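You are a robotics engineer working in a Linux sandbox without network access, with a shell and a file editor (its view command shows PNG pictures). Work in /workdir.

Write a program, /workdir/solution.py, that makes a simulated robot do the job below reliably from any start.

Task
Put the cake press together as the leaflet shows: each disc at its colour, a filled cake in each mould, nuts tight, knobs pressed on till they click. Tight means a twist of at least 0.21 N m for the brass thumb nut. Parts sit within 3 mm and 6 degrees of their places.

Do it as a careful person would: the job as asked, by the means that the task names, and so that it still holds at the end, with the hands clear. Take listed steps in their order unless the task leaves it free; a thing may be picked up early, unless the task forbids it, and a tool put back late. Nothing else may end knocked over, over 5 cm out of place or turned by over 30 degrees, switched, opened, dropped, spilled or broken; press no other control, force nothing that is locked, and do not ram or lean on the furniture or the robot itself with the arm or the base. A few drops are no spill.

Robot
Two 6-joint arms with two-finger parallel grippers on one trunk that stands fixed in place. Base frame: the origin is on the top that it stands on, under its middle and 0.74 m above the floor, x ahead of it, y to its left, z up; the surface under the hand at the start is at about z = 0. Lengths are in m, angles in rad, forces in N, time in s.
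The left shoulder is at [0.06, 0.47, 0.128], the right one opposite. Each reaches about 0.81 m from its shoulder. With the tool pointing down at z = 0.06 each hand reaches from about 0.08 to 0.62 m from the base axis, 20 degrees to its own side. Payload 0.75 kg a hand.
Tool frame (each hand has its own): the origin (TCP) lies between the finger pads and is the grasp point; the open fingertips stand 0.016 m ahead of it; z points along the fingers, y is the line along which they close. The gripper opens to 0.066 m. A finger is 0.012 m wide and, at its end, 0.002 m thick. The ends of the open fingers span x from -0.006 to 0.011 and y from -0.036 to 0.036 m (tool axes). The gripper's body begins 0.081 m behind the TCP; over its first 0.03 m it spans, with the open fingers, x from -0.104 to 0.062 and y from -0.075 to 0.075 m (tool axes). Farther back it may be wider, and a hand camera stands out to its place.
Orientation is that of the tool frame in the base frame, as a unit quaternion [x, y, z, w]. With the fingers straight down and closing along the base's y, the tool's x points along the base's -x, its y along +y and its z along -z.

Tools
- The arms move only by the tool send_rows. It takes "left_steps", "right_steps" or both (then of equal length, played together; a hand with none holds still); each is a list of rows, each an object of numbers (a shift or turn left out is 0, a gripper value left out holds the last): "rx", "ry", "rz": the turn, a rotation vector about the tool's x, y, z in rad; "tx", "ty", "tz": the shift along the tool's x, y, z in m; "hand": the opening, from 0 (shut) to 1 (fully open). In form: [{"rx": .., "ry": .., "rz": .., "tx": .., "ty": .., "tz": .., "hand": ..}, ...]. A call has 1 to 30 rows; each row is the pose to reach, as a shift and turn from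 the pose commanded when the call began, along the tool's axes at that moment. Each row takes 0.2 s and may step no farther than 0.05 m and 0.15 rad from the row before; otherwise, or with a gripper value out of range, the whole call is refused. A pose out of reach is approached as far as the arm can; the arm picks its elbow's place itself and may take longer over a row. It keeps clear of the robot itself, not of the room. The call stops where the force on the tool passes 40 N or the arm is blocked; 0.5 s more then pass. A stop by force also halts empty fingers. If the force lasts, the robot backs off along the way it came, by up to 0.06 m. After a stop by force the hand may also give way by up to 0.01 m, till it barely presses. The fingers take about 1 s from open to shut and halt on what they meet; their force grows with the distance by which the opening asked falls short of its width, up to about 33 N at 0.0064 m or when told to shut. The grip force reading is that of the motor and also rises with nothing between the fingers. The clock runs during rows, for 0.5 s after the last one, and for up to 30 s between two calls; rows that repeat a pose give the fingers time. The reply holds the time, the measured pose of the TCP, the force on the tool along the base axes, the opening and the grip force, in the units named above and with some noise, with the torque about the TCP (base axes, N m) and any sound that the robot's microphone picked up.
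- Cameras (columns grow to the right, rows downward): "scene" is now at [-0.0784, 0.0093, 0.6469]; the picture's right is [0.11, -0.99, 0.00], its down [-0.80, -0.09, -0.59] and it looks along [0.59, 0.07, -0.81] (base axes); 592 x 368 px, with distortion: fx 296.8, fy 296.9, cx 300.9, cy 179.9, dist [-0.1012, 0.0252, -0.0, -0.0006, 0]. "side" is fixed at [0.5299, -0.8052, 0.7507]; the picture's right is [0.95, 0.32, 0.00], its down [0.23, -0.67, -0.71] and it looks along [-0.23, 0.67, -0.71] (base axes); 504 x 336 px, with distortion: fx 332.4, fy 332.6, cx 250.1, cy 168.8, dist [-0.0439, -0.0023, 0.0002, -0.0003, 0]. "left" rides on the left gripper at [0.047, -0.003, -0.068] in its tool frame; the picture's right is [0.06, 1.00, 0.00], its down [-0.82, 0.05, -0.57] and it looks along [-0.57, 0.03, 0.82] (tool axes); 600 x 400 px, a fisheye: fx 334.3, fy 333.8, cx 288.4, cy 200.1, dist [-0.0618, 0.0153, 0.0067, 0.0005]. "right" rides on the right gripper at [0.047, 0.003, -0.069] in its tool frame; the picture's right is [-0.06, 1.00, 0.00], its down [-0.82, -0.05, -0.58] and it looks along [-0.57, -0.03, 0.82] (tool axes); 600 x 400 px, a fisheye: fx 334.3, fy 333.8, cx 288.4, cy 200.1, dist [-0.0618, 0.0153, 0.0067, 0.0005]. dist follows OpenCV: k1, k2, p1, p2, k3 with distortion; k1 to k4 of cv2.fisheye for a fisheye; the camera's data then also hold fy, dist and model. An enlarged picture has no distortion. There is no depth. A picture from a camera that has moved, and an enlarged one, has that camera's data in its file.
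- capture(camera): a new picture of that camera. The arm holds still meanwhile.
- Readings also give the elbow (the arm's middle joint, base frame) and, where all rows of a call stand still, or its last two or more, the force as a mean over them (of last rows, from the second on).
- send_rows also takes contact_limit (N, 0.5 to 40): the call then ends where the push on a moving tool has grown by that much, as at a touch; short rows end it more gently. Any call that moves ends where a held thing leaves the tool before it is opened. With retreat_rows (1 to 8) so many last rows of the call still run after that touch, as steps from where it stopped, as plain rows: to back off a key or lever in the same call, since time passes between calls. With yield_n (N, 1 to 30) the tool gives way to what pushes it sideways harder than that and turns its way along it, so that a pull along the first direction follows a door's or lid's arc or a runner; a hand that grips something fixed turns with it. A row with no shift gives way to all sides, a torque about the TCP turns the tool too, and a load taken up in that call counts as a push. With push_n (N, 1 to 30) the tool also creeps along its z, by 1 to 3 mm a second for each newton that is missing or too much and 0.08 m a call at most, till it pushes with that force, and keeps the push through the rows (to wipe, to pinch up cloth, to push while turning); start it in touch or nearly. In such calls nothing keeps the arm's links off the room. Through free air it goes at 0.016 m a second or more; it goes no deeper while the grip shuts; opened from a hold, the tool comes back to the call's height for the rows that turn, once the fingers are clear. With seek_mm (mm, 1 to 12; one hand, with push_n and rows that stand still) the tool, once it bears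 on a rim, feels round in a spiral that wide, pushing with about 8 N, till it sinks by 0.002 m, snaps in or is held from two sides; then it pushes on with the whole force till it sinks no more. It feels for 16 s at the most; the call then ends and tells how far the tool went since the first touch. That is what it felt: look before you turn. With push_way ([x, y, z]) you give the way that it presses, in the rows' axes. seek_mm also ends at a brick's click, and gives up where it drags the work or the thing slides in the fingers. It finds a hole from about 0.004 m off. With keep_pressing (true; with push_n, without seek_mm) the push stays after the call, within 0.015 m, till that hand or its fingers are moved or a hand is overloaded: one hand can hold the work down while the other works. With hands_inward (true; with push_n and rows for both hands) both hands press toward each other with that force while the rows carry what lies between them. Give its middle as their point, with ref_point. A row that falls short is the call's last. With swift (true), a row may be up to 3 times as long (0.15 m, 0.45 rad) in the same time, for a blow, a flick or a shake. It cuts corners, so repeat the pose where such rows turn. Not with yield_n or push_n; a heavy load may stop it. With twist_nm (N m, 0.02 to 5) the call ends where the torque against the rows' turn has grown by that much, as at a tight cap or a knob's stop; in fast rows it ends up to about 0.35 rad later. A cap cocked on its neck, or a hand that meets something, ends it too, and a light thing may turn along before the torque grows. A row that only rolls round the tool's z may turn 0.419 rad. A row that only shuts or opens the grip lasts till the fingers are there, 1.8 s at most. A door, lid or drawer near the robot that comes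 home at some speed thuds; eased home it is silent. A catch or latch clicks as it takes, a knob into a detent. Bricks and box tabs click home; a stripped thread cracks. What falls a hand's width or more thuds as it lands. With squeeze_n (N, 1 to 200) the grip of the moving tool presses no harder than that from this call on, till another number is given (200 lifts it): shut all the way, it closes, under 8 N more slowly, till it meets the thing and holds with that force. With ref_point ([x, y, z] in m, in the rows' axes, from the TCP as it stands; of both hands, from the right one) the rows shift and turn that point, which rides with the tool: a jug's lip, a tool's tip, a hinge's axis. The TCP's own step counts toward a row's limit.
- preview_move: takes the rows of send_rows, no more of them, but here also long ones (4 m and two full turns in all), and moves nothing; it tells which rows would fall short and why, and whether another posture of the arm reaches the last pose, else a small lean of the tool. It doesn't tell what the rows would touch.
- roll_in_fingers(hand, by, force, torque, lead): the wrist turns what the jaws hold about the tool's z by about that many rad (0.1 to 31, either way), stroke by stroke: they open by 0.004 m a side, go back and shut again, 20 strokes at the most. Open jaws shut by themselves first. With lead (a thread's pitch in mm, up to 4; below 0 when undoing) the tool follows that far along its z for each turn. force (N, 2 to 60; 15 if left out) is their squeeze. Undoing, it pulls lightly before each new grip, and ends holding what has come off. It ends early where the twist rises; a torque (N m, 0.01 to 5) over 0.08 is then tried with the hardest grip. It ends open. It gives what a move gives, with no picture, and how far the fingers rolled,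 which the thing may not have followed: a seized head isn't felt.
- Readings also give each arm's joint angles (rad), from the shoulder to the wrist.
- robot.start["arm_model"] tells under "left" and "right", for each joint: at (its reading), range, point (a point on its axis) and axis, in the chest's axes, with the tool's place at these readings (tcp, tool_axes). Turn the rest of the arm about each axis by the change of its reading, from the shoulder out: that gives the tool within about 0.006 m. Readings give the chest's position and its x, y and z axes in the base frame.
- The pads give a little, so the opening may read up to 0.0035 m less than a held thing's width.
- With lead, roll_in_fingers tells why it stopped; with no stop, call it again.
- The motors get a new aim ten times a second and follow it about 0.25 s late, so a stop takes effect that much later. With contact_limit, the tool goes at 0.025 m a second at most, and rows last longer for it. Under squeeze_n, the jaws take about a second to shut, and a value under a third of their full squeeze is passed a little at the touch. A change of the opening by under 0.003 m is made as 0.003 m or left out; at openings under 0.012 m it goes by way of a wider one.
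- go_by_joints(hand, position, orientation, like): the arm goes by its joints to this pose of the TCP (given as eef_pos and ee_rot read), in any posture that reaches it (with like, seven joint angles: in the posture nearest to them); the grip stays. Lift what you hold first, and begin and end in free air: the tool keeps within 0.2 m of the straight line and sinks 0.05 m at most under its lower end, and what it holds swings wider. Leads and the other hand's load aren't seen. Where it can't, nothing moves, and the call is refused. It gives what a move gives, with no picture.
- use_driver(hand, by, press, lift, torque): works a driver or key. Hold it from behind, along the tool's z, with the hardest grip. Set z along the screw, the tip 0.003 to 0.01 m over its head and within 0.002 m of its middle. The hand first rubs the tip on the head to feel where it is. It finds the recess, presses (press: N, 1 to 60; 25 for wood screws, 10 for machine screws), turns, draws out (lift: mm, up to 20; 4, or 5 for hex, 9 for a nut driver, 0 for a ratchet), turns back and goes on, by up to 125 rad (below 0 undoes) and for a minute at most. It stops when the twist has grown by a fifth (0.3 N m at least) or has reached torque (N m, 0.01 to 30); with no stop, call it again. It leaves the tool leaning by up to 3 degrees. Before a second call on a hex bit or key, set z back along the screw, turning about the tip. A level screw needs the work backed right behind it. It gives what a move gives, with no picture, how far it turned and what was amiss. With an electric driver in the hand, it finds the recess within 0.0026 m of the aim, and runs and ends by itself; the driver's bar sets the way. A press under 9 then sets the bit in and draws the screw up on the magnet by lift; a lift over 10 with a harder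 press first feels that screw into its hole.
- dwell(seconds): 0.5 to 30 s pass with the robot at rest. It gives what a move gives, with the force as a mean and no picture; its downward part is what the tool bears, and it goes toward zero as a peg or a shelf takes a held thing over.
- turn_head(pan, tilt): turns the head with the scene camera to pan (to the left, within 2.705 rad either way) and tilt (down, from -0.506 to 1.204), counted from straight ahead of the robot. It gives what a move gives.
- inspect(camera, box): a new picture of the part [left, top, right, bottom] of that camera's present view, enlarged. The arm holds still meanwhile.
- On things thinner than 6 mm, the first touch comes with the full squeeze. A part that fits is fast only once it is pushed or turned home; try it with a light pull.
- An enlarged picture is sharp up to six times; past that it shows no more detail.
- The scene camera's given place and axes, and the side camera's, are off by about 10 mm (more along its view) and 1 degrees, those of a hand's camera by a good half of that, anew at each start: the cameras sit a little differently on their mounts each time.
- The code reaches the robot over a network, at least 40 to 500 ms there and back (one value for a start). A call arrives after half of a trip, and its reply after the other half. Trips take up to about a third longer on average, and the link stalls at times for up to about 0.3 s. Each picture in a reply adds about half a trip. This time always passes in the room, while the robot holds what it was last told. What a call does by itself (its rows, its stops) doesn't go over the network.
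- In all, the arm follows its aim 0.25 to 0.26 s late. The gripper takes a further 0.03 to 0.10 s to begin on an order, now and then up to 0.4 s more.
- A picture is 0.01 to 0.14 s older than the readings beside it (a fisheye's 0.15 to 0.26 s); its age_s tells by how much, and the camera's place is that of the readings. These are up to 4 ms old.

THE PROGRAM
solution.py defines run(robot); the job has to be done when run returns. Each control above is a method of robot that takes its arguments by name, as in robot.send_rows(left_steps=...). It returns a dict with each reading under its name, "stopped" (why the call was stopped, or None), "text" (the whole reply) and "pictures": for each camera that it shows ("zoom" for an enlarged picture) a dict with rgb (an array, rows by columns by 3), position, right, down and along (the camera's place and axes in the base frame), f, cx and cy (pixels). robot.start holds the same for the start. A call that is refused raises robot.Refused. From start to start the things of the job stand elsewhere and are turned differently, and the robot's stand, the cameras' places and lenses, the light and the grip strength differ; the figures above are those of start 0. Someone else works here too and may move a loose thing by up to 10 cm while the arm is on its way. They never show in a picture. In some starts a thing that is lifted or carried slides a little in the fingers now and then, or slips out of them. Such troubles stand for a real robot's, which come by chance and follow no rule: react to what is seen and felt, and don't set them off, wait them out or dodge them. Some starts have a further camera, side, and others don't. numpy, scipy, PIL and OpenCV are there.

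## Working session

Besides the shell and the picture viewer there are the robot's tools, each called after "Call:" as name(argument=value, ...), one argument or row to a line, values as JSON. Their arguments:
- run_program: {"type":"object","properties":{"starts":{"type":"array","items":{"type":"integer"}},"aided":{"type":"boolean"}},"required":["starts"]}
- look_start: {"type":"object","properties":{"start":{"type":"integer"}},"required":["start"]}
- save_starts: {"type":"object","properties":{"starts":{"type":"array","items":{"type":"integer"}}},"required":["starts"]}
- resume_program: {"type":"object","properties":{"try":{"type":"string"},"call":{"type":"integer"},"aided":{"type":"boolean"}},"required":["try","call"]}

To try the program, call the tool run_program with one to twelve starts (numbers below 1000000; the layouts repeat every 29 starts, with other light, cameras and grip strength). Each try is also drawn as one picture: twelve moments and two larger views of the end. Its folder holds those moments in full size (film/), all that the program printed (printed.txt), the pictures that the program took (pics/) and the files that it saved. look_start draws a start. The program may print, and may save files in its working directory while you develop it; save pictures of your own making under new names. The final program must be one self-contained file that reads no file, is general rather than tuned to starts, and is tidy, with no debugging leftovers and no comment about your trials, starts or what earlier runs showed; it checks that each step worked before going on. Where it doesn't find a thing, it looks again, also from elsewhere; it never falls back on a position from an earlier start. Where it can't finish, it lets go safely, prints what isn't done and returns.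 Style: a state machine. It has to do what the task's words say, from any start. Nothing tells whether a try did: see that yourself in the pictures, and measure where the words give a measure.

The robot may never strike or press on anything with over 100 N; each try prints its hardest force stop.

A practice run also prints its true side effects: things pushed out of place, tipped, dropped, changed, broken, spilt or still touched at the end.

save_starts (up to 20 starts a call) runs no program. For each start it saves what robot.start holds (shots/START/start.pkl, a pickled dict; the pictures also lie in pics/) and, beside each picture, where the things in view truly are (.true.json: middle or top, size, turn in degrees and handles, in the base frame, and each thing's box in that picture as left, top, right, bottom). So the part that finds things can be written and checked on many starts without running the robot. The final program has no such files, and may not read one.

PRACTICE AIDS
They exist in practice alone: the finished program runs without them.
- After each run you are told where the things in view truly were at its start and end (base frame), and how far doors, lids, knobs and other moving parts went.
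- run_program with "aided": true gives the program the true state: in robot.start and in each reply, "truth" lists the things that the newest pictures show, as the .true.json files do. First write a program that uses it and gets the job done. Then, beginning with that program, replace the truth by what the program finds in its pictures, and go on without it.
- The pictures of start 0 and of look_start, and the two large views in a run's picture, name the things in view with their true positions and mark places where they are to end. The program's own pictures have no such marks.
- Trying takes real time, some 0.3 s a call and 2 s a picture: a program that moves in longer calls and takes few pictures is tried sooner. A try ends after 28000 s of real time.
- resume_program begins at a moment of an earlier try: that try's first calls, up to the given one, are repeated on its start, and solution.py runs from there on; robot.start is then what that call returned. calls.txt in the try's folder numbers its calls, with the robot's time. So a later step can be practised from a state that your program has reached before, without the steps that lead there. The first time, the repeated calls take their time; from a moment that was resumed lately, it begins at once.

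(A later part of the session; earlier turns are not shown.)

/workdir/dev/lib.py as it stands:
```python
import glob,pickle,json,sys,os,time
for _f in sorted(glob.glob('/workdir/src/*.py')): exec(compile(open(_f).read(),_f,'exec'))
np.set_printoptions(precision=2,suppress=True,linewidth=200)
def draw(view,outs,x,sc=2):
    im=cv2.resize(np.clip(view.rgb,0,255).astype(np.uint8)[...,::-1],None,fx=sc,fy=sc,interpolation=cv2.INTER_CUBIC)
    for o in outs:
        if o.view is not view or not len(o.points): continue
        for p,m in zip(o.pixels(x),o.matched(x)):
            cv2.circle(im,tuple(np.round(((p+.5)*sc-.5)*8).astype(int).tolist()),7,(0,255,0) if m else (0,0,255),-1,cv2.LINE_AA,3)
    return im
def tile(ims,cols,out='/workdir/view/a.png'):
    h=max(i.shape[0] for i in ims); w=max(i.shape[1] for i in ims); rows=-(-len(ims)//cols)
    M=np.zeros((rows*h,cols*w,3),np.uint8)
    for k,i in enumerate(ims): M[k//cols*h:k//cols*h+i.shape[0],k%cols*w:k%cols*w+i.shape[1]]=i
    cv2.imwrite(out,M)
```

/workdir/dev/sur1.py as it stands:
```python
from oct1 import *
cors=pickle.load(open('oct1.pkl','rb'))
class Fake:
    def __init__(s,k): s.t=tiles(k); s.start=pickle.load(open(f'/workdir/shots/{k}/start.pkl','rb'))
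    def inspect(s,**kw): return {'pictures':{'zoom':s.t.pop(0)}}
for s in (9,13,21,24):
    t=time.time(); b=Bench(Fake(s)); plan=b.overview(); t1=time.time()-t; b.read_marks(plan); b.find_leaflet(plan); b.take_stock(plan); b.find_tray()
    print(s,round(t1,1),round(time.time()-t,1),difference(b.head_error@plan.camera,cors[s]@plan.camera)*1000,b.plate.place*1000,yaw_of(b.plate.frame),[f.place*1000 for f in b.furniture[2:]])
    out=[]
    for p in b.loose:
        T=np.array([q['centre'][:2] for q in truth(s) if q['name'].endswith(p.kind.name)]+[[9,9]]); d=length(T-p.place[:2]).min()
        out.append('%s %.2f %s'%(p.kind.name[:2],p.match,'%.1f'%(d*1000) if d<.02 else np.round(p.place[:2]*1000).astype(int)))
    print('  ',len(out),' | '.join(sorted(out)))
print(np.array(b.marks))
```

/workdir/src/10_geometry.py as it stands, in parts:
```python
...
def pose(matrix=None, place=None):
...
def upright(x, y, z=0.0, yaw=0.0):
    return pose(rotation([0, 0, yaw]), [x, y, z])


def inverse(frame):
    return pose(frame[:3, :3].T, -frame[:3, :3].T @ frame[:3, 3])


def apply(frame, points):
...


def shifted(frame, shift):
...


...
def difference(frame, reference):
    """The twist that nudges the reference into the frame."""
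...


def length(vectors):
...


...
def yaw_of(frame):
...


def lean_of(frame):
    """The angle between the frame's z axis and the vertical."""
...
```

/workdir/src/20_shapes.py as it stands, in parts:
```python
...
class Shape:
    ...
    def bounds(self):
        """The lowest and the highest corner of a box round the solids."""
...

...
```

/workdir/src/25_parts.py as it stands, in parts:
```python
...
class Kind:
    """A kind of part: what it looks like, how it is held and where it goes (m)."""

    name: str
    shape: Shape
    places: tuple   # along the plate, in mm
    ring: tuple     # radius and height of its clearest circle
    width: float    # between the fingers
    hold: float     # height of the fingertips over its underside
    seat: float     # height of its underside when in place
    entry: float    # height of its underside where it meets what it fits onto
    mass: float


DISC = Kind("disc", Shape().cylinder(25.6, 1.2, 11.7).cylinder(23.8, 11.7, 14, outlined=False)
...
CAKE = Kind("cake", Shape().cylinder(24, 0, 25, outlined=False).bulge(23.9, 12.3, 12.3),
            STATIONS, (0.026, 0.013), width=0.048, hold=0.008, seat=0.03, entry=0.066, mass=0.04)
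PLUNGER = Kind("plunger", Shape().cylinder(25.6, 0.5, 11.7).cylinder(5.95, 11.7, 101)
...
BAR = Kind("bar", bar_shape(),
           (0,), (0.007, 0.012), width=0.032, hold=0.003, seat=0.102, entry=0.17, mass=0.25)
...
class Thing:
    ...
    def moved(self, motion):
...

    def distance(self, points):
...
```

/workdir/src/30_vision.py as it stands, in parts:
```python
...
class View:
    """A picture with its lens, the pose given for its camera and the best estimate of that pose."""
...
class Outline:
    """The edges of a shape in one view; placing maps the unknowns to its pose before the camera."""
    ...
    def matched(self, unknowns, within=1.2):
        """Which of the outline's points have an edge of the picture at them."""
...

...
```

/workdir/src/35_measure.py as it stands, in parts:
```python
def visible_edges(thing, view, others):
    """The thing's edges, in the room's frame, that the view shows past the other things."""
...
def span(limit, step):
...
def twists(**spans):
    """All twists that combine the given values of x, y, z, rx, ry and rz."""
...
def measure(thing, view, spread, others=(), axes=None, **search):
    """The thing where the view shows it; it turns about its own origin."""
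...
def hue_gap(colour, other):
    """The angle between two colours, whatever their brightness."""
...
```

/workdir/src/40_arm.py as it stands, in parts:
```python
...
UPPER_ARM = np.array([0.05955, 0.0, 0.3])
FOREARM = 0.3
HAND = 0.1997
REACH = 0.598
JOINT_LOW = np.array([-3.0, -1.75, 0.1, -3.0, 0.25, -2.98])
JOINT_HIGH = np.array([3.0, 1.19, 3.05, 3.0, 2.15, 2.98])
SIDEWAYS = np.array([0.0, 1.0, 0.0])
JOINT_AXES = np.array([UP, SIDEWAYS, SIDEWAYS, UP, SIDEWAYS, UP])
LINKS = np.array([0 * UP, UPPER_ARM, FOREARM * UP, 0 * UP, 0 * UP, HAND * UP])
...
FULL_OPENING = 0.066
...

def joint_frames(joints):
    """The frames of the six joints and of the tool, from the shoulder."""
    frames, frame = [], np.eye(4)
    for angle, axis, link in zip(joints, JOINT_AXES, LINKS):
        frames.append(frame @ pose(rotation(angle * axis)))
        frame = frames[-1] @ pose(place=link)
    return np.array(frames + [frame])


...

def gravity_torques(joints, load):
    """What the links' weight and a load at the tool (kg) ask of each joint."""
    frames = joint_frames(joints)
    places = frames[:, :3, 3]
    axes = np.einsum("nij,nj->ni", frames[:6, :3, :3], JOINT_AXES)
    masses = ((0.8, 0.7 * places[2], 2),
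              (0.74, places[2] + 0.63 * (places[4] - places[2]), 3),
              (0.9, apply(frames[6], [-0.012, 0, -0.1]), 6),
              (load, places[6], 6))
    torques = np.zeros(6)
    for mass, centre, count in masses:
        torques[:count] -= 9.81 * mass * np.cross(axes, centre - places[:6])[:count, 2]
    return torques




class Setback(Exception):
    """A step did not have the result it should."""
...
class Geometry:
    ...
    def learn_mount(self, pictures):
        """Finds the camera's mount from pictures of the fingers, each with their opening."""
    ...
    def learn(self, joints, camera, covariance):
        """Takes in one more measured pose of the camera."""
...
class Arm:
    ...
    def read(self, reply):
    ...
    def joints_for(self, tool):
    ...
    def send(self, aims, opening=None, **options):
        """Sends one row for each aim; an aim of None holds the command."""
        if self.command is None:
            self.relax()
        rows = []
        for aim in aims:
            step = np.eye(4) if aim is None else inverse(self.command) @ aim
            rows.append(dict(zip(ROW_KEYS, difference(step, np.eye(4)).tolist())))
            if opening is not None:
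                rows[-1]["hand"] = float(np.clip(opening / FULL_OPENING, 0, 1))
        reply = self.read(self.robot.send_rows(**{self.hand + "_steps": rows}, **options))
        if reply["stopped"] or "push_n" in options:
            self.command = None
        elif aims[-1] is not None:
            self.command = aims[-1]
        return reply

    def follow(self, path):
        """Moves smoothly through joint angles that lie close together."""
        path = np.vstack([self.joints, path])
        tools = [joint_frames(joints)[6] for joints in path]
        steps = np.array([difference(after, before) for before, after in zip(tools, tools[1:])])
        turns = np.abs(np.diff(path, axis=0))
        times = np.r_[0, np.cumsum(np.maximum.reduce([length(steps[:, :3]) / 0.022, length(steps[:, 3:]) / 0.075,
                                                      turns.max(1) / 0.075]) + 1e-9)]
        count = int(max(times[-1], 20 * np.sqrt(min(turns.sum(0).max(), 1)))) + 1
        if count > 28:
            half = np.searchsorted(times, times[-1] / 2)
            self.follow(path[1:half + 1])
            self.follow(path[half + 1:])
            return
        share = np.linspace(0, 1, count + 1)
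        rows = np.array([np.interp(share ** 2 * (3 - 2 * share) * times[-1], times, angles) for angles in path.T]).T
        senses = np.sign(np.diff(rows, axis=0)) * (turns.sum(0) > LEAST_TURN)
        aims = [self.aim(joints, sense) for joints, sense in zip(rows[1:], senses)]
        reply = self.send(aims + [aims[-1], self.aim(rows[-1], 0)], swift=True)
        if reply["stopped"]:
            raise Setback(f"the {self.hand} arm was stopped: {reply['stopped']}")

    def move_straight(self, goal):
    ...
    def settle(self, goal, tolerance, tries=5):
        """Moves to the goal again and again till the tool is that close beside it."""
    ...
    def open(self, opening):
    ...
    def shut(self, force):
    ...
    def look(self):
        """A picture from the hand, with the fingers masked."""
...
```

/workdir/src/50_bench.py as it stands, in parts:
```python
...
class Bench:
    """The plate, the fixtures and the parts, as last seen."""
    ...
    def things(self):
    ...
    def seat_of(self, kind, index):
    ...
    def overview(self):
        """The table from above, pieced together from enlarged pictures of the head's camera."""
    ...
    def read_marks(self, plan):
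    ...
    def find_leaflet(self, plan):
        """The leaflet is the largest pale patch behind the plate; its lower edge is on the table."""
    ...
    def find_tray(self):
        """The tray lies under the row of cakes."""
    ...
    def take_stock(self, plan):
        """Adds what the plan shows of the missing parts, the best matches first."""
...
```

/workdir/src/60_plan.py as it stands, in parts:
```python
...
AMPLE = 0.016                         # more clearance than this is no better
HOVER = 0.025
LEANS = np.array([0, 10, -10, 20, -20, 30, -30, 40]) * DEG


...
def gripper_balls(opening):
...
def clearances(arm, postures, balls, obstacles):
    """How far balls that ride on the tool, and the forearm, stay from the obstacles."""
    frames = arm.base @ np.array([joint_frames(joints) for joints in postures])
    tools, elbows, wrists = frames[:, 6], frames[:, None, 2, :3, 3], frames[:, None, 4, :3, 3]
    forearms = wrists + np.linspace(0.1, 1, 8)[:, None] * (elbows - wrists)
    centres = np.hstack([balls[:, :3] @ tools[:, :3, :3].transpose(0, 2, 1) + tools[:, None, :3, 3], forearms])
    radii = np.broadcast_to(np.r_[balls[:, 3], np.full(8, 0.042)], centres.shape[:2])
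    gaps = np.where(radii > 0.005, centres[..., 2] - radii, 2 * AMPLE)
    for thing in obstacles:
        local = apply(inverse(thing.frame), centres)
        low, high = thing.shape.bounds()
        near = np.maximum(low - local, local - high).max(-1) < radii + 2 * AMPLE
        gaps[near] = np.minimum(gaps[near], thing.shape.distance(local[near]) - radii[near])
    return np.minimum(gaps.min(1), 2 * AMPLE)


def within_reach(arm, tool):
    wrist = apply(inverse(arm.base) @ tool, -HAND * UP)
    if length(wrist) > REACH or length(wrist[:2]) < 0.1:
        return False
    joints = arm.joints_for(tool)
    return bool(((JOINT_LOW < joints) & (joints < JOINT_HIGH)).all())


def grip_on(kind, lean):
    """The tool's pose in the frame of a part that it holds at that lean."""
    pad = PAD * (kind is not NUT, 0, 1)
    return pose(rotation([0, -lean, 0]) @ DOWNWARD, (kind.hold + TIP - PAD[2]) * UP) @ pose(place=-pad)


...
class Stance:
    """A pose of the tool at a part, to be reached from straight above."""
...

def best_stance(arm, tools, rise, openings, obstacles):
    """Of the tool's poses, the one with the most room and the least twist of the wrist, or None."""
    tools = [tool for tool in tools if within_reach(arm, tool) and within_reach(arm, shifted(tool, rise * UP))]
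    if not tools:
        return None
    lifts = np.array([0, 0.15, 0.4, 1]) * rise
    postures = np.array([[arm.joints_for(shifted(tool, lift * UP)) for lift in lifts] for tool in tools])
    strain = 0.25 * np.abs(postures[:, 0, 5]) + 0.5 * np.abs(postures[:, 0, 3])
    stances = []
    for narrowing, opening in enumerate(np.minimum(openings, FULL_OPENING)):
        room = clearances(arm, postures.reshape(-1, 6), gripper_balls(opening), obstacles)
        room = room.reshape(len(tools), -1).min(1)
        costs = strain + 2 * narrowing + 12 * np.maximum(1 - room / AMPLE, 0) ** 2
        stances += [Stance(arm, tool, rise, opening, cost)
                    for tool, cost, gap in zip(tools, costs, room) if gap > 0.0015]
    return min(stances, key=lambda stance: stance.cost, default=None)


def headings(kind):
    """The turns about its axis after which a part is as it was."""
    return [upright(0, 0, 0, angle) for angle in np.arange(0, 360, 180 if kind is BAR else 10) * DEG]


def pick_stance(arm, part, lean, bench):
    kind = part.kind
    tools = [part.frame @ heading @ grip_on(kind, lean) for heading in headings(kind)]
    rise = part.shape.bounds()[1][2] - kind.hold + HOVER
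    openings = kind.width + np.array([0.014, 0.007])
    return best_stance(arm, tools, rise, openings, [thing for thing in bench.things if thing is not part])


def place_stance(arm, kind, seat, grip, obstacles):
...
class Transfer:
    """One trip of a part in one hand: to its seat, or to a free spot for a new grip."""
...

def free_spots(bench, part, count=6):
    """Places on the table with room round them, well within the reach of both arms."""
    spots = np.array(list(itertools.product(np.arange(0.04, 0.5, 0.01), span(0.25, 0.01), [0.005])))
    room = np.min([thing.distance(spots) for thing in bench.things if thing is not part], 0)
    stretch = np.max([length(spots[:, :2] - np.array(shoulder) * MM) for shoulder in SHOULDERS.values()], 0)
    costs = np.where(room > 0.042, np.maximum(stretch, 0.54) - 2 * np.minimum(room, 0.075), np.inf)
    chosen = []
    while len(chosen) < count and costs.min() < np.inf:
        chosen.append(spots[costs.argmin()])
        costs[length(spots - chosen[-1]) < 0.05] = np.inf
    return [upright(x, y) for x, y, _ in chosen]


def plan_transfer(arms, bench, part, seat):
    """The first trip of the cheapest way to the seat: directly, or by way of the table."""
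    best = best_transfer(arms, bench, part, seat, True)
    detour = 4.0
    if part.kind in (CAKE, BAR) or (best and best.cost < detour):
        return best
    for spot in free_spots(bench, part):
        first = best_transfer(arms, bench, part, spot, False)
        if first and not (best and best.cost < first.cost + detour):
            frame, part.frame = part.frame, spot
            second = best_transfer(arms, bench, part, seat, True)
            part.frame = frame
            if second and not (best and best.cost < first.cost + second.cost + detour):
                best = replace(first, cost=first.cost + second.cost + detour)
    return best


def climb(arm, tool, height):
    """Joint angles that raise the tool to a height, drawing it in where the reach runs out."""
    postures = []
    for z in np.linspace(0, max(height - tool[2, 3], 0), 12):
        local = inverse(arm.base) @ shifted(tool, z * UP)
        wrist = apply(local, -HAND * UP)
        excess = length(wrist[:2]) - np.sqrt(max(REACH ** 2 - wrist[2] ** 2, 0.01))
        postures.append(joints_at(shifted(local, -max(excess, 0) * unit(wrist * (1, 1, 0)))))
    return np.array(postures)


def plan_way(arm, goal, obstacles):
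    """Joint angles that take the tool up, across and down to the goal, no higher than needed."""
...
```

```bash
cd /workdir; cat > src/70_machine.py <<'E'


# ---------------------------------------------------------------------------
# The state machine
# ---------------------------------------------------------------------------

State = Enum("State", "CLEAR_VIEW SURVEY CALIBRATE CHOOSE APPROACH GRASP CARRY LOWER SCREW PRESS "
                      "RELEASE VERIFY INSPECT RECOVER GIVE_UP DONE")

HEAD_TILT = 1.09
# Where a hand looks at the plate from to learn its geometry: x, y to its own side, z, pitch, roll.
LOOKOUTS = ((0.28, 0.36, 0.26, 0.0, 0.0), (0.43, 0.30, 0.21, 0.0, 0.25), (0.45, 0.14, 0.20, 0.2, 0.0),
            (0.30, 0.17, 0.27, 0.3, -0.25), (0.14, 0.24, 0.20, 0.0, 0.2), (0.16, 0.06, 0.23, 0.2, -0.2),
            (0.20, -0.03, 0.19, 0.0, 0.0))


def park_pose(arm):
    return pose(DOWNWARD, (0.28, 0.5 * arm.side, 0.288))


class Assembly:
    """Each state is the method of its name, and returns the next state."""

    def __init__(self, robot):
        self.robot = robot
        self.bench = Bench(robot)
        self.arms = [Arm(robot, hand) for hand in SHOULDERS]
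        self.arm = None        # the arm at work; the other one is parked
        self.job = None        # the kind of part and the index of the place that is being filled
        self.transfer = None
        self.stance = None
        self.setbacks = Counter()
        self.state = State.CLEAR_VIEW

    def step(self):
        try:
            self.state = getattr(self, self.state.name.lower())()
        except (Setback, self.robot.Refused) as trouble:
            print(f"Setback in {self.state.name}: {trouble}")
            self.setbacks[self.job] += 1
            self.state = State.RECOVER if self.setbacks[self.job] < 3 else State.DONE

    # -- Helpers -------------------------------------------------------------

    def travel(self, goal):
        self.arm.follow(plan_way(self.arm, goal, self.bench.things))

    def use(self, arm):
        """Parks the arm at work, unless it is this one."""
        if self.arm not in (arm, None):
            self.travel(park_pose(self.arm))
        self.arm = arm

    def find_held(self, view):
        """Measures how the part sits in the fingers."""
        arm = self.arm
        tool = arm.tool
        spread = (0.005, 0.0005, 0.005, 0.005, 0.1, 0)
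        part = measure(arm.held.moved(tool), view, spread, axes=tool[:3, :3],
                       trials=twists(x=span(0.004, 0.0005), z=span(0.004, 0.001)))
        if part.match < 0.4:
            raise Setback(f"the {part.kind.name} is not in the fingers as it was")
        arm.held = part.moved(inverse(tool))

    def find_plate(self, view):
        """Corrects the arm's geometry here by how the plate lies in the picture."""
        arm, bench = self.arm, self.bench
        others = bench.things + ([arm.held.moved(arm.tool)] if arm.held else [])
        spread = (0.002, 0.002, 0.001, 0.001, 0.001, 0.003)
        motion, match, _ = register([bench.plate], view, pose(place=view.camera[:3, 3]), spread, others,
                                    twists(x=span(0.003, 0.001), y=span(0.003, 0.001)))
        if match > 0.4:
            arm.drift = inverse(motion) @ arm.drift
            view.camera = inverse(motion) @ view.camera

    def tool_over(self, seat, height):
        """The tool's pose that holds the part upright at a height over its seat."""
        part = self.arm.tool @ self.arm.held.frame
        yaw = yaw_of(part)
        if self.arm.held.kind is BAR:
            yaw = yaw_of(seat) + np.pi * round((yaw - yaw_of(seat)) / np.pi)
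        return upright(*seat[:2, 3], seat[2, 3] + height, yaw) @ inverse(self.arm.held.frame)

    def aim_point(self):
        """Where the held part has to go: onto the part that receives it, if there is one."""
        kind, index = self.job
        receiver = {MOULD: DISC, CAKE: MOULD, PLUNGER: MOULD, KNOB: PLUNGER}.get(kind)
        goal = self.transfer.goal.copy()
        if receiver and self.transfer.final:
            goal[:2, 3] = apply(self.bench.seated[receiver, index].frame, (kind.entry - receiver.seat) * UP)[:2]
        return goal

    # -- States --------------------------------------------------------------

    def clear_view(self):
        for arm in self.arms:
            arm.read(self.robot.go_by_joints(hand=arm.hand, position=park_pose(arm)[:3, 3].tolist(),
                                             orientation=[0, 1, 0, 0]))
        self.robot.turn_head(pan=0.0, tilt=HEAD_TILT)
        return State.SURVEY

    def survey(self):
        bench = self.bench
        first = bench.plate is None
        self.use(None)
        plan = bench.overview()
        bench.loose = []
        if first:
            bench.read_marks(plan)
            bench.find_leaflet(plan)
        bench.take_stock(plan)
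        if first:
            bench.find_tray()
        return State.CALIBRATE

    def calibrate(self):
        for arm in self.arms[::-1]:
            if len(arm.geometry.sightings) >= 5:
                continue
            self.use(arm)
            pictures = []
            for opening in (0.02, FULL_OPENING):
                arm.open(opening)
                pictures.append((arm.look(), arm.opening))
            arm.geometry.learn_mount(pictures)
            for x, y, z, pitch, roll in LOOKOUTS:
                place = np.array([x, y * arm.side, z])
                way = self.bench.plate.place - place
                turn = Rotation.from_euler("ZYX", (np.arctan2(way[1], way[0]), pitch, roll * arm.side))
                self.travel(pose(turn.as_matrix() @ DOWNWARD, place))
                view = arm.look()
                limit = (9 if len(arm.geometry.sightings) < 1 else 3) * DEG
                trials = twists(rx=span(limit, 0.5 * DEG), ry=span(limit, 0.5 * DEG),
                                rz=span(limit / 2, 1.5 * DEG), z=span(limit / 12, 0.012))
                landmarks = [self.bench.plate, *self.bench.loose]
                motion, match, covariance = register(landmarks, view, view.camera, [0.02] * 3 + [0.1] * 3,
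                                                     self.bench.things, trials, 3, 3)
                if match > 0.5:
                    arm.geometry.learn(arm.readings, inverse(motion) @ view.camera, covariance)
            if len(arm.geometry.sightings) < 5:
                raise Setback(f"the {arm.hand} hand's camera did not make out the table")
        return State.CHOOSE

    def choose(self):
        bench = self.bench
        jobs = [(kind, index) for kind in KINDS for index in range(len(kind.places))
                if (kind, index) not in bench.seated]
        if not jobs:
            return State.INSPECT
        kind, index = self.job = jobs[0]
        parts = [part for part in bench.loose if part.kind is kind]
        if kind is DISC:
            parts = [part for part in parts
                     if np.argmin([hue_gap(part.colour, mark) for mark in bench.marks]) == index]
        for arm in self.arms:
            arm.drift = np.eye(4)
        transfers = [plan_transfer(self.arms, bench, part, bench.seat_of(kind, index)) for part in parts]
        self.transfer = min(filter(None, transfers), key=lambda transfer: transfer.cost, default=None)
        if self.transfer is None:
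            raise Setback(f"no {kind.name} can be taken")
        return State.APPROACH

    def approach(self):
        part, stance = self.transfer.part, self.transfer.pick
        self.use(stance.arm)
        self.arm.open(stance.opening)
        self.travel(stance.above)
        turns = span(3 * DEG, DEG) if part.kind is BAR else (0,)
        seen = measure(part, self.arm.look(), (0.01, 0.01, 0.0005, 0, 0, 0.1 * (part.kind is BAR)), self.bench.things,
                       trials=twists(x=span(0.008, 0.001), y=span(0.008, 0.001), rz=turns))
        if seen.match < 0.4:
            raise Setback(f"the {part.kind.name} is not where it was")
        self.stance = replace(stance, tool=seen.frame @ inverse(part.frame) @ stance.tool)
        part.frame = seen.frame
        return State.GRASP

    def grasp(self):
        arm, part, stance = self.arm, self.transfer.part, self.stance
        arm.settle(shifted(stance.above, (0.005 - HOVER) * UP), 1.2 * MM)
        arm.settle(stance.tool, 0.8 * MM)
        arm.shut(3.5 if part.kind is CAKE else 200)
        if not -0.005 < arm.opening - part.kind.width < 0.002:
            raise Setback(f"the fingers missed the {part.kind.name}")
        self.bench.loose.remove(part)
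        arm.held = part.moved(inverse(arm.tool))
        arm.move_straight(shifted(arm.tool, 0.015 * UP))
        self.find_held(arm.look())
        return State.CARRY

    def carry(self):
        arm = self.arm
        self.stance = place_stance(arm, arm.held.kind, self.transfer.goal, inverse(arm.held.frame), self.bench.things)
        if self.stance is None:
            raise Setback(f"the {arm.held.kind.name} cannot be set down as it is held")
        self.travel(self.stance.above)
        return State.LOWER

    def lower(self):
        arm, final = self.arm, self.transfer.final
        kind, seat = arm.held.kind, self.aim_point()
        entry = (kind.entry - kind.seat) * final
        for _ in range(1 + final):
            view = arm.look()
            if final:
                self.find_plate(view)
            self.find_held(view)
            arm.settle(self.tool_over(seat, entry + 0.003), (0.5 if final else 2) * MM)
        if kind is NUT and final:
            return State.SCREW
        if kind is KNOB and final:
            return State.PRESS
        depth = entry - 0.004 if kind is CAKE else -0.001
        goal = self.tool_over(seat, depth)
        arm.move_straight(goal)
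        if arm.tool[2, 3] - goal[2, 3] > 0.003:
            arm.settle(goal, 1.5 * MM, 3)
        if arm.tool[2, 3] - goal[2, 3] > 0.003:
            raise Setback(f"the {kind.name} does not go down into its place")
        return State.RELEASE

    def release(self):
        arm = self.arm
        part = self.transfer.part = arm.held.moved(arm.tool)
        arm.open(self.stance.opening)
        arm.held = None
        self.bench.loose.append(part)
        top = part.place[2] + part.shape.bounds()[1][2]
        arm.follow(climb(arm, arm.tool, top + TIP + 0.015))
        return State.VERIFY

    def verify(self):
        part, goal = self.transfer.part, self.transfer.goal
        part.frame = upright(*part.place[:2], goal[2, 3], yaw_of(part.frame))
        view = self.arm.look()
        if self.transfer.final:
            self.find_plate(view)
        tilt = 0.02 * (part.kind in (PLUNGER, BAR))
        seen = measure(part, view, (0.003, 0.003, 0.002, tilt, tilt, 0.02 * (part.kind is BAR)), self.bench.things,
                       trials=twists(x=span(0.003, 0.001), y=span(0.003, 0.001)))
        part.frame = seen.frame
        if self.transfer.final:
            self.bench.loose.remove(part)
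            self.bench.seated[self.job] = part
        return State.CHOOSE

    def screw(self):
        return State.DONE

    def press(self):
        return State.DONE

    def inspect(self):
        self.use(None)
        return State.DONE

    def recover(self):
        return State.DONE


def run(robot):
    assembly = Assembly(robot)
    while assembly.state is not State.DONE:
        assembly.step()
E
cat > src/00_head.py <<'E'
"""Assembles the cake press with two arms."""

import itertools
from collections import Counter
from dataclasses import dataclass, replace
from enum import Enum

import cv2
import numpy as np
from scipy.optimize import least_squares
from scipy.spatial.transform import Rotation
E
cat > dev/harness.py <<'E'
"""Development wrapper: log.txt, overlays (ov/), checkpoints (ck/NCALL_STATE.pkl)."""
import sys; sys.path.insert(0,'/workdir/dev')
import lib,io,traceback
from lib import *
CONST={k:v for k,v in vars(lib).items() if isinstance(v,(Kind,Shape))}
CONST.update({k.name+'.shape':k.shape for k in KINDS})
class P(pickle.Pickler):
    def persistent_id(s,o):
        if isinstance(o,Spy): return 'robot'
        if isinstance(o,lib.State): return 'State.'+o.name
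        for k,v in CONST.items():
            if v is o: return k
class U(pickle.Unpickler):
    robot=None
    def persistent_load(s,k): return s.robot if k=='robot' else lib.State[k[6:]] if k.startswith('State.') else CONST[k]
def save(o,f): P(open(f,'wb')).dump(o)
def load(f,robot=None): u=U(open(f,'rb')); u.robot=robot; return u.load()
LOGF=None
def log(*a):
    print(*a,file=LOGF or sys.stdout,flush=True)
def f1(v): return '['+' '.join('%.1f'%x for x in np.ravel(v))+']'
KNOWN=('clock','left_','right_','chest','head pan','left joints','right joints')
class Spy:
    def __init__(s,robot,n=0): s.r=robot; s.n=n; s.start=robot.start; s.Refused=robot.Refused; s.clock=0; s.truth=None; s.replies=[]
    def __getattr__(s,name):
        def call(**kw):
            r=getattr(s.r,name)(**kw); s.n+=name!='preview_move'; s.clock=r.get('clock',s.clock); s.last=r
            if r.get('truth') and r.get('pictures'): s.truth=r['truth']
            s.replies.append((s.n,name,kw,{k:v for k,v in r.items() if k!='pictures'}))
            if name not in('capture','inspect'):
                x=[l for l in r['text'].split('\n') if l.strip() and not l.startswith(KNOWN)]
                if x: log('    #%d %s:'%(s.n,name),' / '.join(x)[:600])
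            return r
        return call
_reg=lib.register; NOV=[0]
def register(things,view,pivot,spread,others=(),trials=None,blur=2.0,tries=1):
    r=_reg(things,view,pivot,spread,others,trials,blur,tries)
    if view.size[0]<1000 and LOGF and not QUIET[0]:
        NOV[0]+=1; t=things[0]; name=t.kind.name if t.kind else 'plate' if len(things)==1 else 'all'
        log('    ov%d %s %s m=%.2f'%(NOV[0],sys._getframe(2 if sys._getframe(1).f_code.co_name=='measure' else 1).f_code.co_name,name,r[1]),f1(difference(inverse(pivot)@r[0]@pivot,np.eye(4))*1000))
        cv2.imwrite('ov/%d.jpg'%NOV[0],overlay(things,view,r[0],others))
        v=object.__new__(View); v.__dict__.update(view.__dict__,_directions={},rgb=view.rgb.astype(np.float16))
        save((things,v,pivot,spread,others,trials,blur,tries),'ov/%d.pkl'%NOV[0])
    return r
QUIET=[False]
def loadov(f):
    a=list(load(f)); a[1].rgb=a[1].rgb.astype(np.float32); return a
def overlay(things,view,motion,others,sc=1):
    mv=[t.moved(motion) for t in things]; oth=[o for o in others if o not in things]
    e=np.vstack([visible_edges(t,view,mv+oth) for t in mv])
    return draw(view,[Outline(view,e[:,:3],e[:,3:],lambda x:inverse(view.camera))],0,sc)
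lib.register=register
def begin(robot,ck=None):
    global LOGF
    LOGF=open('log.txt','w'); os.makedirs('ov',exist_ok=True); os.makedirs('ck',exist_ok=True)
    if ck:
        spy=Spy(robot,int(os.path.basename(ck).split('_')[0])); A,spy.start=load(ck,spy)
    else: spy=Spy(robot); A=Assembly(spy)
    return A,spy
def go(A,spy,until=lambda A:False):
    try:
        while A.state is not State.DONE and not until(A):
            st=A.state; slim={'pictures':{'scene':spy.start['pictures']['scene']}}
            save((A,slim),'ck/%04d_%s.pkl'%(spy.n,st.name)); t=time.process_time(); n=spy.n
            so=sys.stdout; sys.stdout=buf=io.StringIO()
            try: A.step()
            finally: sys.stdout=so
            if buf.getvalue(): print(buf.getvalue(),end=''); log('!!',buf.getvalue().strip())
            x=''
            if st is State.CHOOSE and A.state is State.APPROACH:
                T=A.transfer; x='%s %d %s %s from %s lean %.0f cost %.1f'%(A.job[0].name,A.job[1],T.pick.arm.hand,'final' if T.final else 'to '+f1(T.goal[:2,3]*1000),f1(T.part.place*1000),180-lean_of(T.pick.tool)/DEG,T.cost)
            elif A.arm and A.arm.held: x='w=%.1f part-goal %s'%(A.arm.opening*1000,f1(((A.arm.tool@A.arm.held.frame)[:3,3]-A.transfer.goal[:3,3])*1000))
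            elif st is State.VERIFY: x='part-goal %s tilt %.1f'%(f1((A.transfer.part.place-A.transfer.goal[:3,3])*1000),lean_of(A.transfer.part.frame)/DEG)
            log('%s%s #%d t=%.0f cpu=%.1f'%('' if st is State.CHOOSE else '  ',st.name,n,spy.clock,time.process_time()-t),x)
        save((A,{'pictures':{'scene':spy.start['pictures']['scene']}}),'ck/%04d_END.pkl'%spy.n)
    except Exception: log(traceback.format_exc()); print(traceback.format_exc()[-600:])
    pickle.dump(spy.replies,open('replies.pkl','wb'))
E
cat > solution.py <<'E'
import sys; sys.path.insert(0,'/workdir/dev')
from harness import *
def run(robot):
    A,spy=begin(robot)
    go(A,spy)
E
cat > dev/ov.py <<'E'
import sys,glob; sys.path.insert(0,'/workdir/dev')
from lib import *
d=glob.glob('/workdir/runs/%s*'%sys.argv[1])[0]; ims=[]
for n in sys.argv[2:]:
    im=cv2.imread(f'{d}/ov/{n}.jpg'); cv2.putText(im,n,(5,20),0,.7,(0,255,255),2); ims.append(im)
tile(ims,min(len(ims),3 if len(ims)!=4 else 2))
E
cd dev; cat > t.py <<'E'
from sur1b import *
E
sed -n '1,5p' sur1.py > sur1b.py; cat >> sur1b.py <<'E'
s=9; r=Fake(s); b=Bench(r); plan=b.overview(); b.read_marks(plan); b.find_leaflet(plan); b.take_stock(plan); b.find_tray()
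arms=[Arm(r,h) for h in SHOULDERS]
for kind in KINDS:
  for i in range(len(kind.places)):
    for rep in range(3):
        t=time.time(); parts=[p for p in b.loose if p.kind is kind and (kind is not DISC or np.argmin([hue_gap(p.colour,m) for m in b.marks])==i)]
        T=min(filter(None,[plan_transfer(arms,b,p,b.seat_of(kind,i)) for p in parts]),key=lambda t:t.cost,default=None)
        if T is None: print(kind.name,i,'NONE'); T=Transfer(parts[0],None,b.seat_of(kind,i),True,0)
        else: print(kind.name,i,T.pick.arm.hand,T.final or T.goal[:2,3],'lean %.0f cost %.1f pick %.1f t %.1f'%(180-lean_of(T.pick.tool)/DEG,T.cost,T.pick.cost,time.time()-t))
        T.part.frame=T.goal
        if T.final: b.loose.remove(T.part); b.seated[kind,i]=T.part; break
E
python3 t.py
```

```text
disc 0 left True lean 0 cost 6.6 pick 0.0 t 18.5
disc 1 left True lean 0 cost 6.6 pick 0.0 t 23.3
disc 2 left True lean 10 cost 10.6 pick 0.0 t 20.1
mould 0 left True lean 0 cost 0.6 pick 0.0 t 1.1
mould 1 left True lean 0 cost 0.0 pick 0.0 t 1.1
mould 2 left True lean 10 cost 2.9 pick 0.0 t 1.1
cake 0 NONE
cake 1 NONE
cake 2 NONE
plunger 0 left True lean 0 cost 0.0 pick 0.0 t 15.2
plunger 1 right True lean 0 cost 0.0 pick 0.0 t 1.0
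plunger 2 right True lean 0 cost 0.0 pick 0.0 t 0.3
bar 0 right True lean 10 cost 3.5 pick 0.3 t 0.1
nut 0 left True lean 0 cost 2.6 pick 0.0 t 6.6
nut 1 right True lean 0 cost 2.6 pick 0.0 t 0.4
knob 0 left True lean 0 cost 0.0 pick 0.0 t 1.1
knob 1 left True lean 0 cost 0.0 pick 0.0 t 0.8
knob 2 left [ 0.17 -0.04] lean 0 cost 4.0 pick 0.0 t 7.5
knob 2 right True lean 0 cost 0.0 pick 0.0 t 0.4
```

```bash
cd /workdir; python3 - <<'E'
p='/workdir/src/40_arm.py'; s=open(p).read()
a=s.index("def joint_frames"); b=s.index("def gravity_torques")
s=s[:a]+'''def turns_about(axis, angles):
    """The rotation matrices about one axis for an array of angles."""
    cross = np.cross(np.eye(3), axis)
    angles = np.asarray(angles)[..., None, None]
    return np.eye(3) + np.sin(angles) * cross + (1 - np.cos(angles)) * (cross @ cross)


def joint_frames(joints):
    """The frames of the six joints and of the tool, from the shoulder, for one posture or many."""
    joints = np.asarray(joints)
    frames = np.tile(np.eye(4), (*joints.shape[:-1], 7, 1, 1))
    turn = np.eye(3)
    for index, (axis, link) in enumerate(zip(JOINT_AXES, LINKS)):
        turn = turn @ turns_about(axis, joints[..., index])
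        frames[..., index, :3, :3] = frames[..., index + 1, :3, :3] = turn
        frames[..., index + 1, :3, 3] = frames[..., index, :3, 3] + turn @ link
    return frames


def joints_at(tool):
    """The joint angles, elbow up, for one or many poses of the tool from the shoulder."""
    x, y, z = np.moveaxis(tool[..., :3, 3] - HAND * tool[..., :3, 2], -1, 0)
    upper, crook = length(UPPER_ARM), np.arctan2(UPPER_ARM[0], UPPER_ARM[2])
    bend = np.arccos(np.clip((x * x + y * y + z * z - upper ** 2 - FOREARM ** 2) / (2 * upper * FOREARM), -1, 1))
    raised = np.arctan2(FOREARM * np.sin(bend), upper + FOREARM * np.cos(bend))
    waist, shoulder, elbow = np.arctan2(y, x), np.arctan2(np.hypot(x, y), z) - raised - crook, bend + crook
    rest = turns_about(SIDEWAYS, -shoulder - elbow) @ turns_about(UP, -waist) @ tool[..., :3, :3]
    return np.stack([waist, shoulder, elbow, np.arctan2(rest[..., 1, 2], rest[..., 0, 2]),
                     np.arccos(np.clip(rest[..., 2, 2], -1, 1)), np.arctan2(rest[..., 2, 1], -rest[..., 2, 0])], -1)


'''+s[b:]
s=s.replace("        tools = [joint_frames(joints)[6] for joints in path]\n","        tools = joint_frames(path)[:, 6]\n")
open(p,'w').write(s)

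p='/workdir/src/60_plan.py'; s=open(p).read()
s=s.replace("arm.base @ np.array([joint_frames(joints) for joints in postures])","arm.base @ joint_frames(postures)")
s=s.replace('''    for thing in obstacles:
        local = apply(inverse(thing.frame), centres)
        low, high = thing.shape.bounds()
        near = np.maximum(low - local, local - high).max(-1) < radii + 2 * AMPLE
        gaps[near] = np.minimum(gaps[near], thing.shape.distance(local[near]) - radii[near])
''','''    middles = centres.mean(0)
    sweeps = length(centres - middles).max(0) + radii
    for thing in obstacles:
        near = thing.distance(middles) < sweeps + 2 * AMPLE
        if near.any():
            gaps[:, near] = np.minimum(gaps[:, near], thing.distance(centres[:, near]) - radii[near])
''').replace("radii = np.broadcast_to(np.r_[balls[:, 3], np.full(8, 0.042)], centres.shape[:2])","radii = np.r_[balls[:, 3], np.full(8, 0.042)]")
a=s.index("def within_reach"); b=s.index("def grip_on")
s=s[:a]+'''def within_reach(arm, tools):
    wrists = ((inverse(arm.base) @ tools) @ (0, 0, -HAND, 1))[..., :3]
    joints = arm.joints_for(tools)
    return ((length(wrists) < REACH) & (length(wrists[..., :2]) > 0.1)
            & ((JOINT_LOW < joints) & (joints < JOINT_HIGH)).all(-1))


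'''+s[b:]
a=s.index("def best_stance"); b=s.index("def headings")
s=s[:a]+'''def best_stance(arm, tools, rise, openings, obstacles):
    """Of the tool's poses, the one with the most room and the least twist of the wrist, or None."""
    ways = np.array([[shifted(tool, lift * UP) for lift in (0, 0.012, 0.006 + rise / 2, rise)] for tool in tools])
    ways = ways[within_reach(arm, ways).all(1)]
    if not len(ways):
        return None
    postures = arm.joints_for(ways)
    strain = 0.25 * np.abs(postures[:, 0, 5]) + 0.5 * np.abs(postures[:, 0, 3])
    best = None
    for narrowing, opening in enumerate(np.minimum(openings, FULL_OPENING)):
        if best is None or best.cost > 2 * narrowing:
            room = clearances(arm, postures.reshape(-1, 6), gripper_balls(opening), obstacles).reshape(len(ways), -1)
            costs = strain + 2 * narrowing + 12 * np.maximum(1 - room[:, 1:].min(1) / AMPLE, 0) ** 2
            costs[room.min(1) < 0.001] = np.inf
            if costs.min() < (best.cost if best else np.inf):
                best = Stance(arm, ways[costs.argmin(), 0], rise, opening, costs.min())
    return best


'''+s[b:]
a=s.index("def pick_stance"); b=s.index("def free_spots")
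s=s[:a]+'''def pick_stance(arm, part, lean, obstacles):
    kind = part.kind
    tools = [part.frame @ heading @ grip_on(kind, lean) for heading in headings(kind)]
    rise = part.shape.bounds()[1][2] - kind.hold + HOVER
    return best_stance(arm, tools, rise, kind.width + np.array([0.014, 0.007]), obstacles)


def place_stance(arm, kind, goal, final, grip, obstacles):
    goal = shifted(goal, final * kind.fall * UP)
    tools = [goal @ heading @ grip for heading in headings(kind)]
    rise = kind.entry + 0.012 - goal[2, 3] if final else HOVER
    return best_stance(arm, tools, rise, kind.width + np.array([0.012, 0.007]), obstacles)


@dataclass
class Transfer:
    """One trip of a part in one hand: to its seat (final), or to a free spot for a new grip."""

    part: Thing
    pick: Stance
    goal: np.ndarray
    final: bool
    cost: float


'''+s[b:]
a=s.index("def plan_transfer"); b=s.index("def climb")
s=s[:a]+'''def plan_transfer(arms, bench, parts, seat):
    """The first trip of the cheapest way for one of the parts to the seat, or None."""
    kind = parts[0].kind
    grips = list(itertools.product(LEANS, arms))

    def others(part):
        return [thing for thing in bench.things if thing is not part]

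    def leaning(lean, weight):
        return weight * abs(lean) * (1 + 2 * abs(lean))

    @cache
    def taking(lean, arm, part, standing):
        return pick_stance(arm, standing, lean, others(part))

    @cache
    def seating(lean, arm):
        return place_stance(arm, kind, seat, True, grip_on(kind, lean), bench.things)

    def cheapest(start, end, weight, limit):
        """The cost and first stance of the best trip between two places, if it is under the limit."""
        first = None
        for lean, arm in grips:
            cost = leaning(lean, weight)
            there = cost < limit and end(lean, arm)
            here = there and cost + there.cost < limit and start(lean, arm)
            if here and cost + here.cost + there.cost < limit:
                limit, first = cost + here.cost + there.cost, here
        return limit, first

    best, limit = None, np.inf
    care = 5 if kind is CAKE else 12
    for part in parts:
        limit, pick = cheapest(partial(taking, part=part, standing=part), seating, care, limit)
        if pick:
            best = Transfer(part, pick, seat, True, limit)
    for part in parts if kind not in (CAKE, BAR) else ():
        for spot in free_spots(bench, part) if limit > DETOUR + 0.5 else ():
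            at_spot = partial(taking, part=part, standing=replace(part, frame=spot))
            onward, second = cheapest(at_spot, seating, care, limit - DETOUR - 0.5)
            cost, pick = cheapest(partial(taking, part=part, standing=part), at_spot, 5, limit - DETOUR - onward - 0.5)
            if pick and second:
                limit = cost + DETOUR + onward
                best = Transfer(part, pick, spot, False, limit)
    return best


'''+s[b:]
s=s.replace("HOVER = 0.025\n","HOVER = 0.025\nDETOUR = 4.0                          # what setting a part down on the way costs\n")
open(p,'w').write(s)
p='/workdir/src/25_parts.py'; s=open(p).read()
s=s.replace("    mass: float\n","    mass: float\n    fall: float = 0.0   # how far over its seat the fingers have to let go\n").replace("entry=0.066, mass=0.04)","entry=0.066, mass=0.04, fall=0.034)")
open(p,'w').write(s)
p='/workdir/src/70_machine.py'; s=open(p).read()
s=s.replace("self.transfer.goal, inverse(arm.held.frame), self.bench.things)","self.transfer.goal, self.transfer.final,\n                                   inverse(arm.held.frame), self.bench.things)")
s=s.replace("depth = entry - 0.004 if kind is CAKE else -0.001","depth = kind.fall * final - 0.001")
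open(p,'w').write(s)
p='/workdir/src/00_head.py'; s=open(p).read().replace("from enum import Enum\n","from enum import Enum\nfrom functools import cache, partial\n"); open(p,'w').write(s)
p='/workdir/dev/sur1b.py'; s=open(p).read().replace("min(filter(None,[plan_transfer(arms,b,p,b.seat_of(kind,i)) for p in parts]),key=lambda t:t.cost,default=None)","plan_transfer(arms,b,parts,b.seat_of(kind,i))"); open(p,'w').write(s)
p='/workdir/src/70_machine.py'; s=open(p).read()
a=s.index("        transfers = [plan_transfer"); b=s.index("        if self.transfer is None")
s=s[:a]+"        self.transfer = parts and plan_transfer(self.arms, bench, parts, bench.seat_of(kind, index))\n"+s[b:].replace("if self.transfer is None","if not self.transfer",1)
open(p,'w').write(s)
E
cd dev; python3 sur1b.py
```

```text
disc 0 left True lean 10 cost 2.9 pick 0.0 t 0.1
disc 1 left True lean 0 cost 0.1 pick 0.0 t 0.0
disc 2 left True lean 10 cost 2.9 pick 0.0 t 0.1
mould 0 left True lean 0 cost 0.0 pick 0.0 t 0.0
mould 1 left True lean 0 cost 0.0 pick 0.0 t 0.0
mould 2 left True lean 10 cost 2.9 pick 0.0 t 0.1
cake 0 right True lean 20 cost 3.1 pick 0.1 t 0.2
cake 1 right True lean 0 cost 0.0 pick 0.0 t 0.1
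cake 2 right True lean 0 cost 0.0 pick 0.0 t 0.0
plunger 0 left True lean 0 cost 0.0 pick 0.0 t 0.1
plunger 1 right True lean 0 cost 0.0 pick 0.0 t 0.0
plunger 2 right True lean 0 cost 0.0 pick 0.0 t 0.0
bar 0 right True lean 10 cost 3.5 pick 0.3 t 0.0
nut 0 left True lean 0 cost 0.0 pick 0.0 t 0.2
nut 1 right True lean 0 cost 0.0 pick 0.0 t 0.0
knob 0 left True lean 0 cost 0.0 pick 0.0 t 0.0
knob 1 left True lean 0 cost 0.0 pick 0.0 t 0.0
knob 2 left [ 0.12 -0.06] lean 0 cost 4.3 pick 0.0 t 0.2
knob 2 right True lean 0 cost 0.2 pick 0.2 t 0.0
```

Call:
run_program(
  starts=[9],
  aided=true,
)

```text
start 9: the program ran to its end; ended at 75 s after 38 calls; force stops 0; side effects: none; picture: runs/009_start9/film.png
truly, at the start (base frame, m): red pattern disc middle [0.437, 0.253, 0.007], turned -20.0 degrees; tall ring mould middle [0.288, 0.403, 0.025], turned 11.0 degrees; filled cake middle [0.237, -0.349, 0.017], turned -99.0 degrees; plunger middle [0.151, 0.045, 0.057], turned -93.0 degrees; yellow pattern disc middle [0.52, 0.303, 0.007], turned -67.0 degrees; tall ring mould middle [0.406, 0.337, 0.025], turned -92.0 degrees; filled cake middle [0.311, -0.362, 0.017], turned -29.0 degrees; plunger middle [0.445, -0.226, 0.057], turned -93.0 degrees; green pattern disc middle [0.322, 0.254, 0.007], turned -40.0 degrees; tall ring mould middle [0.416, 0.455, 0.025], turned -64.0 degrees; filled cake middle [0.385, -0.374, 0.017], turned 41.0 degrees; plunger middle [0.498, -0.307, 0.057], turned -77.0 degrees; guide bar middle [0.425, 0.011, 0.006], turned -78.0 degrees; black knob middle [0.167, 0.211, 0.014], turned -102.0 degrees; black knob middle [0.089, 0.25, 0.014], turned 114.0 degrees; black knob middle [0.168, 0.36, 0.014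], turned -98.0 degrees
truly, at the end (base frame, m): red pattern disc middle [0.437, 0.253, 0.007], turned -20.0 degrees; tall ring mould middle [0.288, 0.403, 0.025], turned 11.0 degrees; filled cake middle [0.237, -0.349, 0.017], turned -99.0 degrees; plunger middle [0.151, 0.045, 0.057], turned -93.0 degrees; yellow pattern disc middle [0.52, 0.303, 0.007], turned -67.0 degrees; tall ring mould middle [0.406, 0.337, 0.025], turned -92.0 degrees; filled cake middle [0.311, -0.362, 0.017], turned -29.0 degrees; plunger middle [0.445, -0.226, 0.057], turned -93.0 degrees; green pattern disc middle [0.322, 0.254, 0.007], turned -40.0 degrees; tall ring mould middle [0.416, 0.455, 0.025], turned -64.0 degrees; filled cake middle [0.385, -0.374, 0.017], turned 41.0 degrees; plunger middle [0.498, -0.307, 0.057], turned -77.0 degrees; guide bar middle [0.425, 0.011, 0.006], turned -78.0 degrees; black knob middle [0.167, 0.211, 0.014], turned -102.0 degrees; black knob middle [0.089, 0.25, 0.014], turned 114.0 degrees; black knob middle [0.168, 0.36, 0.014], turned -98.0 degrees
Setback in CALIBRATE: the fingers were not found in the hand's picture
```

```bash
cd /workdir; cat runs/009*/log.txt; tail -5 runs/009*/calls.txt; ls runs/009*/pics | tail -8; cat >> dev/harness.py <<'E'
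def rundir(n): return glob.glob('/workdir/runs/%s*'%n)[0]
def picture(run,n):
    f=[f for f in glob.glob(rundir(run)+'/pics/%03d_*.json'%n) if 'true' not in f][0]
    d=json.load(open(f)); d['rgb']=cv2.imread(f[:-4]+'png')[...,::-1]; return d
def replies(run): return {n:(name,kw,r) for n,name,kw,r in pickle.load(open(rundir(run)+'/replies.pkl','rb'))}
E
cd dev; cat > t.py <<'E'
from harness import *
R=replies('009'); A,_=load(rundir('009')+'/ck/0038_END.pkl'); ims=[]
for n in R:
    if n>12 and R[n][0]=='send_rows': print(n,len(list(R[n][1].values())[0]),R[n][2]['left_gripper_width'],R[n][2]['right_gripper_width'],R[n][2]['clock'],end=' | ')
E
python3 t.py
```

```text
  CLEAR_VIEW #0 t=4 cpu=0.0 
  SURVEY #3 t=4 cpu=9.9 
    ov1 calibrate all m=0.85 [5.7 3.9 -0.2 43.2 -83.7 11.7]
    ov2 calibrate all m=0.82 [-1.8 -2.5 0.3 -2.1 9.1 -4.4]
    ov3 calibrate all m=0.83 [0.6 -0.7 1.1 -2.6 -2.1 3.9]
    ov4 calibrate all m=0.84 [-0.5 0.6 1.1 -2.7 2.6 2.1]
    ov5 calibrate all m=0.85 [2.0 0.8 -0.4 0.1 1.8 -0.4]
    ov6 calibrate all m=0.84 [0.1 -1.0 0.1 -1.1 0.9 2.3]
    ov7 calibrate all m=0.90 [-0.7 -0.6 0.3 1.5 1.2 -0.6]
!! Setback in CALIBRATE: the fingers were not found in the hand's picture
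  CALIBRATE #12 t=75 cpu=6.5 
  RECOVER #38 t=75 cpu=0.0 
34 70.4 s go_by_joints
35 72.0 s send_rows
36 72.1 s capture
37 74.6 s send_rows
38 74.7 s capture
036_right.json
036_right.png
039_right.json
039_right.png
046_left.json
046_left.png
048_left.json
048_left.png
14 2 0.0659 0.0196 16.9 | 16 2 0.0659 0.0659 18.6 | 18 24 0.0659 0.0659 24.7 | 20 17 0.0659 0.0659 30.3 | 22 22 0.0659 0.0659 36.1 | 24 23 0.0659 0.0659 42.0 | 26 23 0.0659 0.0659 48.0 | 28 19 0.0659 0.0659 53.1 | 30 23 0.0659 0.0659 59.2 | 32 19 0.0659 0.0659 64.4 | 33 23 0.0659 0.0659 69.6 | 35 2 0.0199 0.0659 72.0 | 37 2 0.0659 0.0659 74.6 | 
```

```bash
cd /workdir/dev; cat > t.py <<'E'
from harness import *
A,_=load(rundir('009')+'/ck/0038_END.pkl'); g=A.arms[0].geometry
pics=[(View(picture('009',46)),.0199),(View(picture('009',48)),.0659)]
_fit=lib.fit
def spy(outs,start,*a):
    r=_fit(outs,start,*a); print(start*1000,r[0]*1000,[o.matched(r[0]).mean() for o in outs]); tile([draw(o.view,[o],r[0],1) for o in outs],2); return r
lib.fit=spy
print(A.arms[1].geometry.errors*1000,A.arms[1].geometry.expected[:6]*1000)
try: g.learn_mount(pics)
except Setback: pass
E
python3 t.py
```

```text
[  0.43   3.98 -17.81   6.65   1.92   6.6  -19.64  -6.68  13.16  64.69  17.85 -65.93   0.     0.13   0.18  -0.9    0.85  -0.31   5.9   -2.83   1.29   3.64   2.1   -0.2 ] [  0.84   3.47 -17.77   2.14  -1.68   7.32]
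[ 3. -4. -6.  0.  0.  0.] [ 2.64 -3.75 -6.72 -0.99  0.93  1.43] [np.float64(0.9754098360655737), np.float64(0.9959016393442623)]
```

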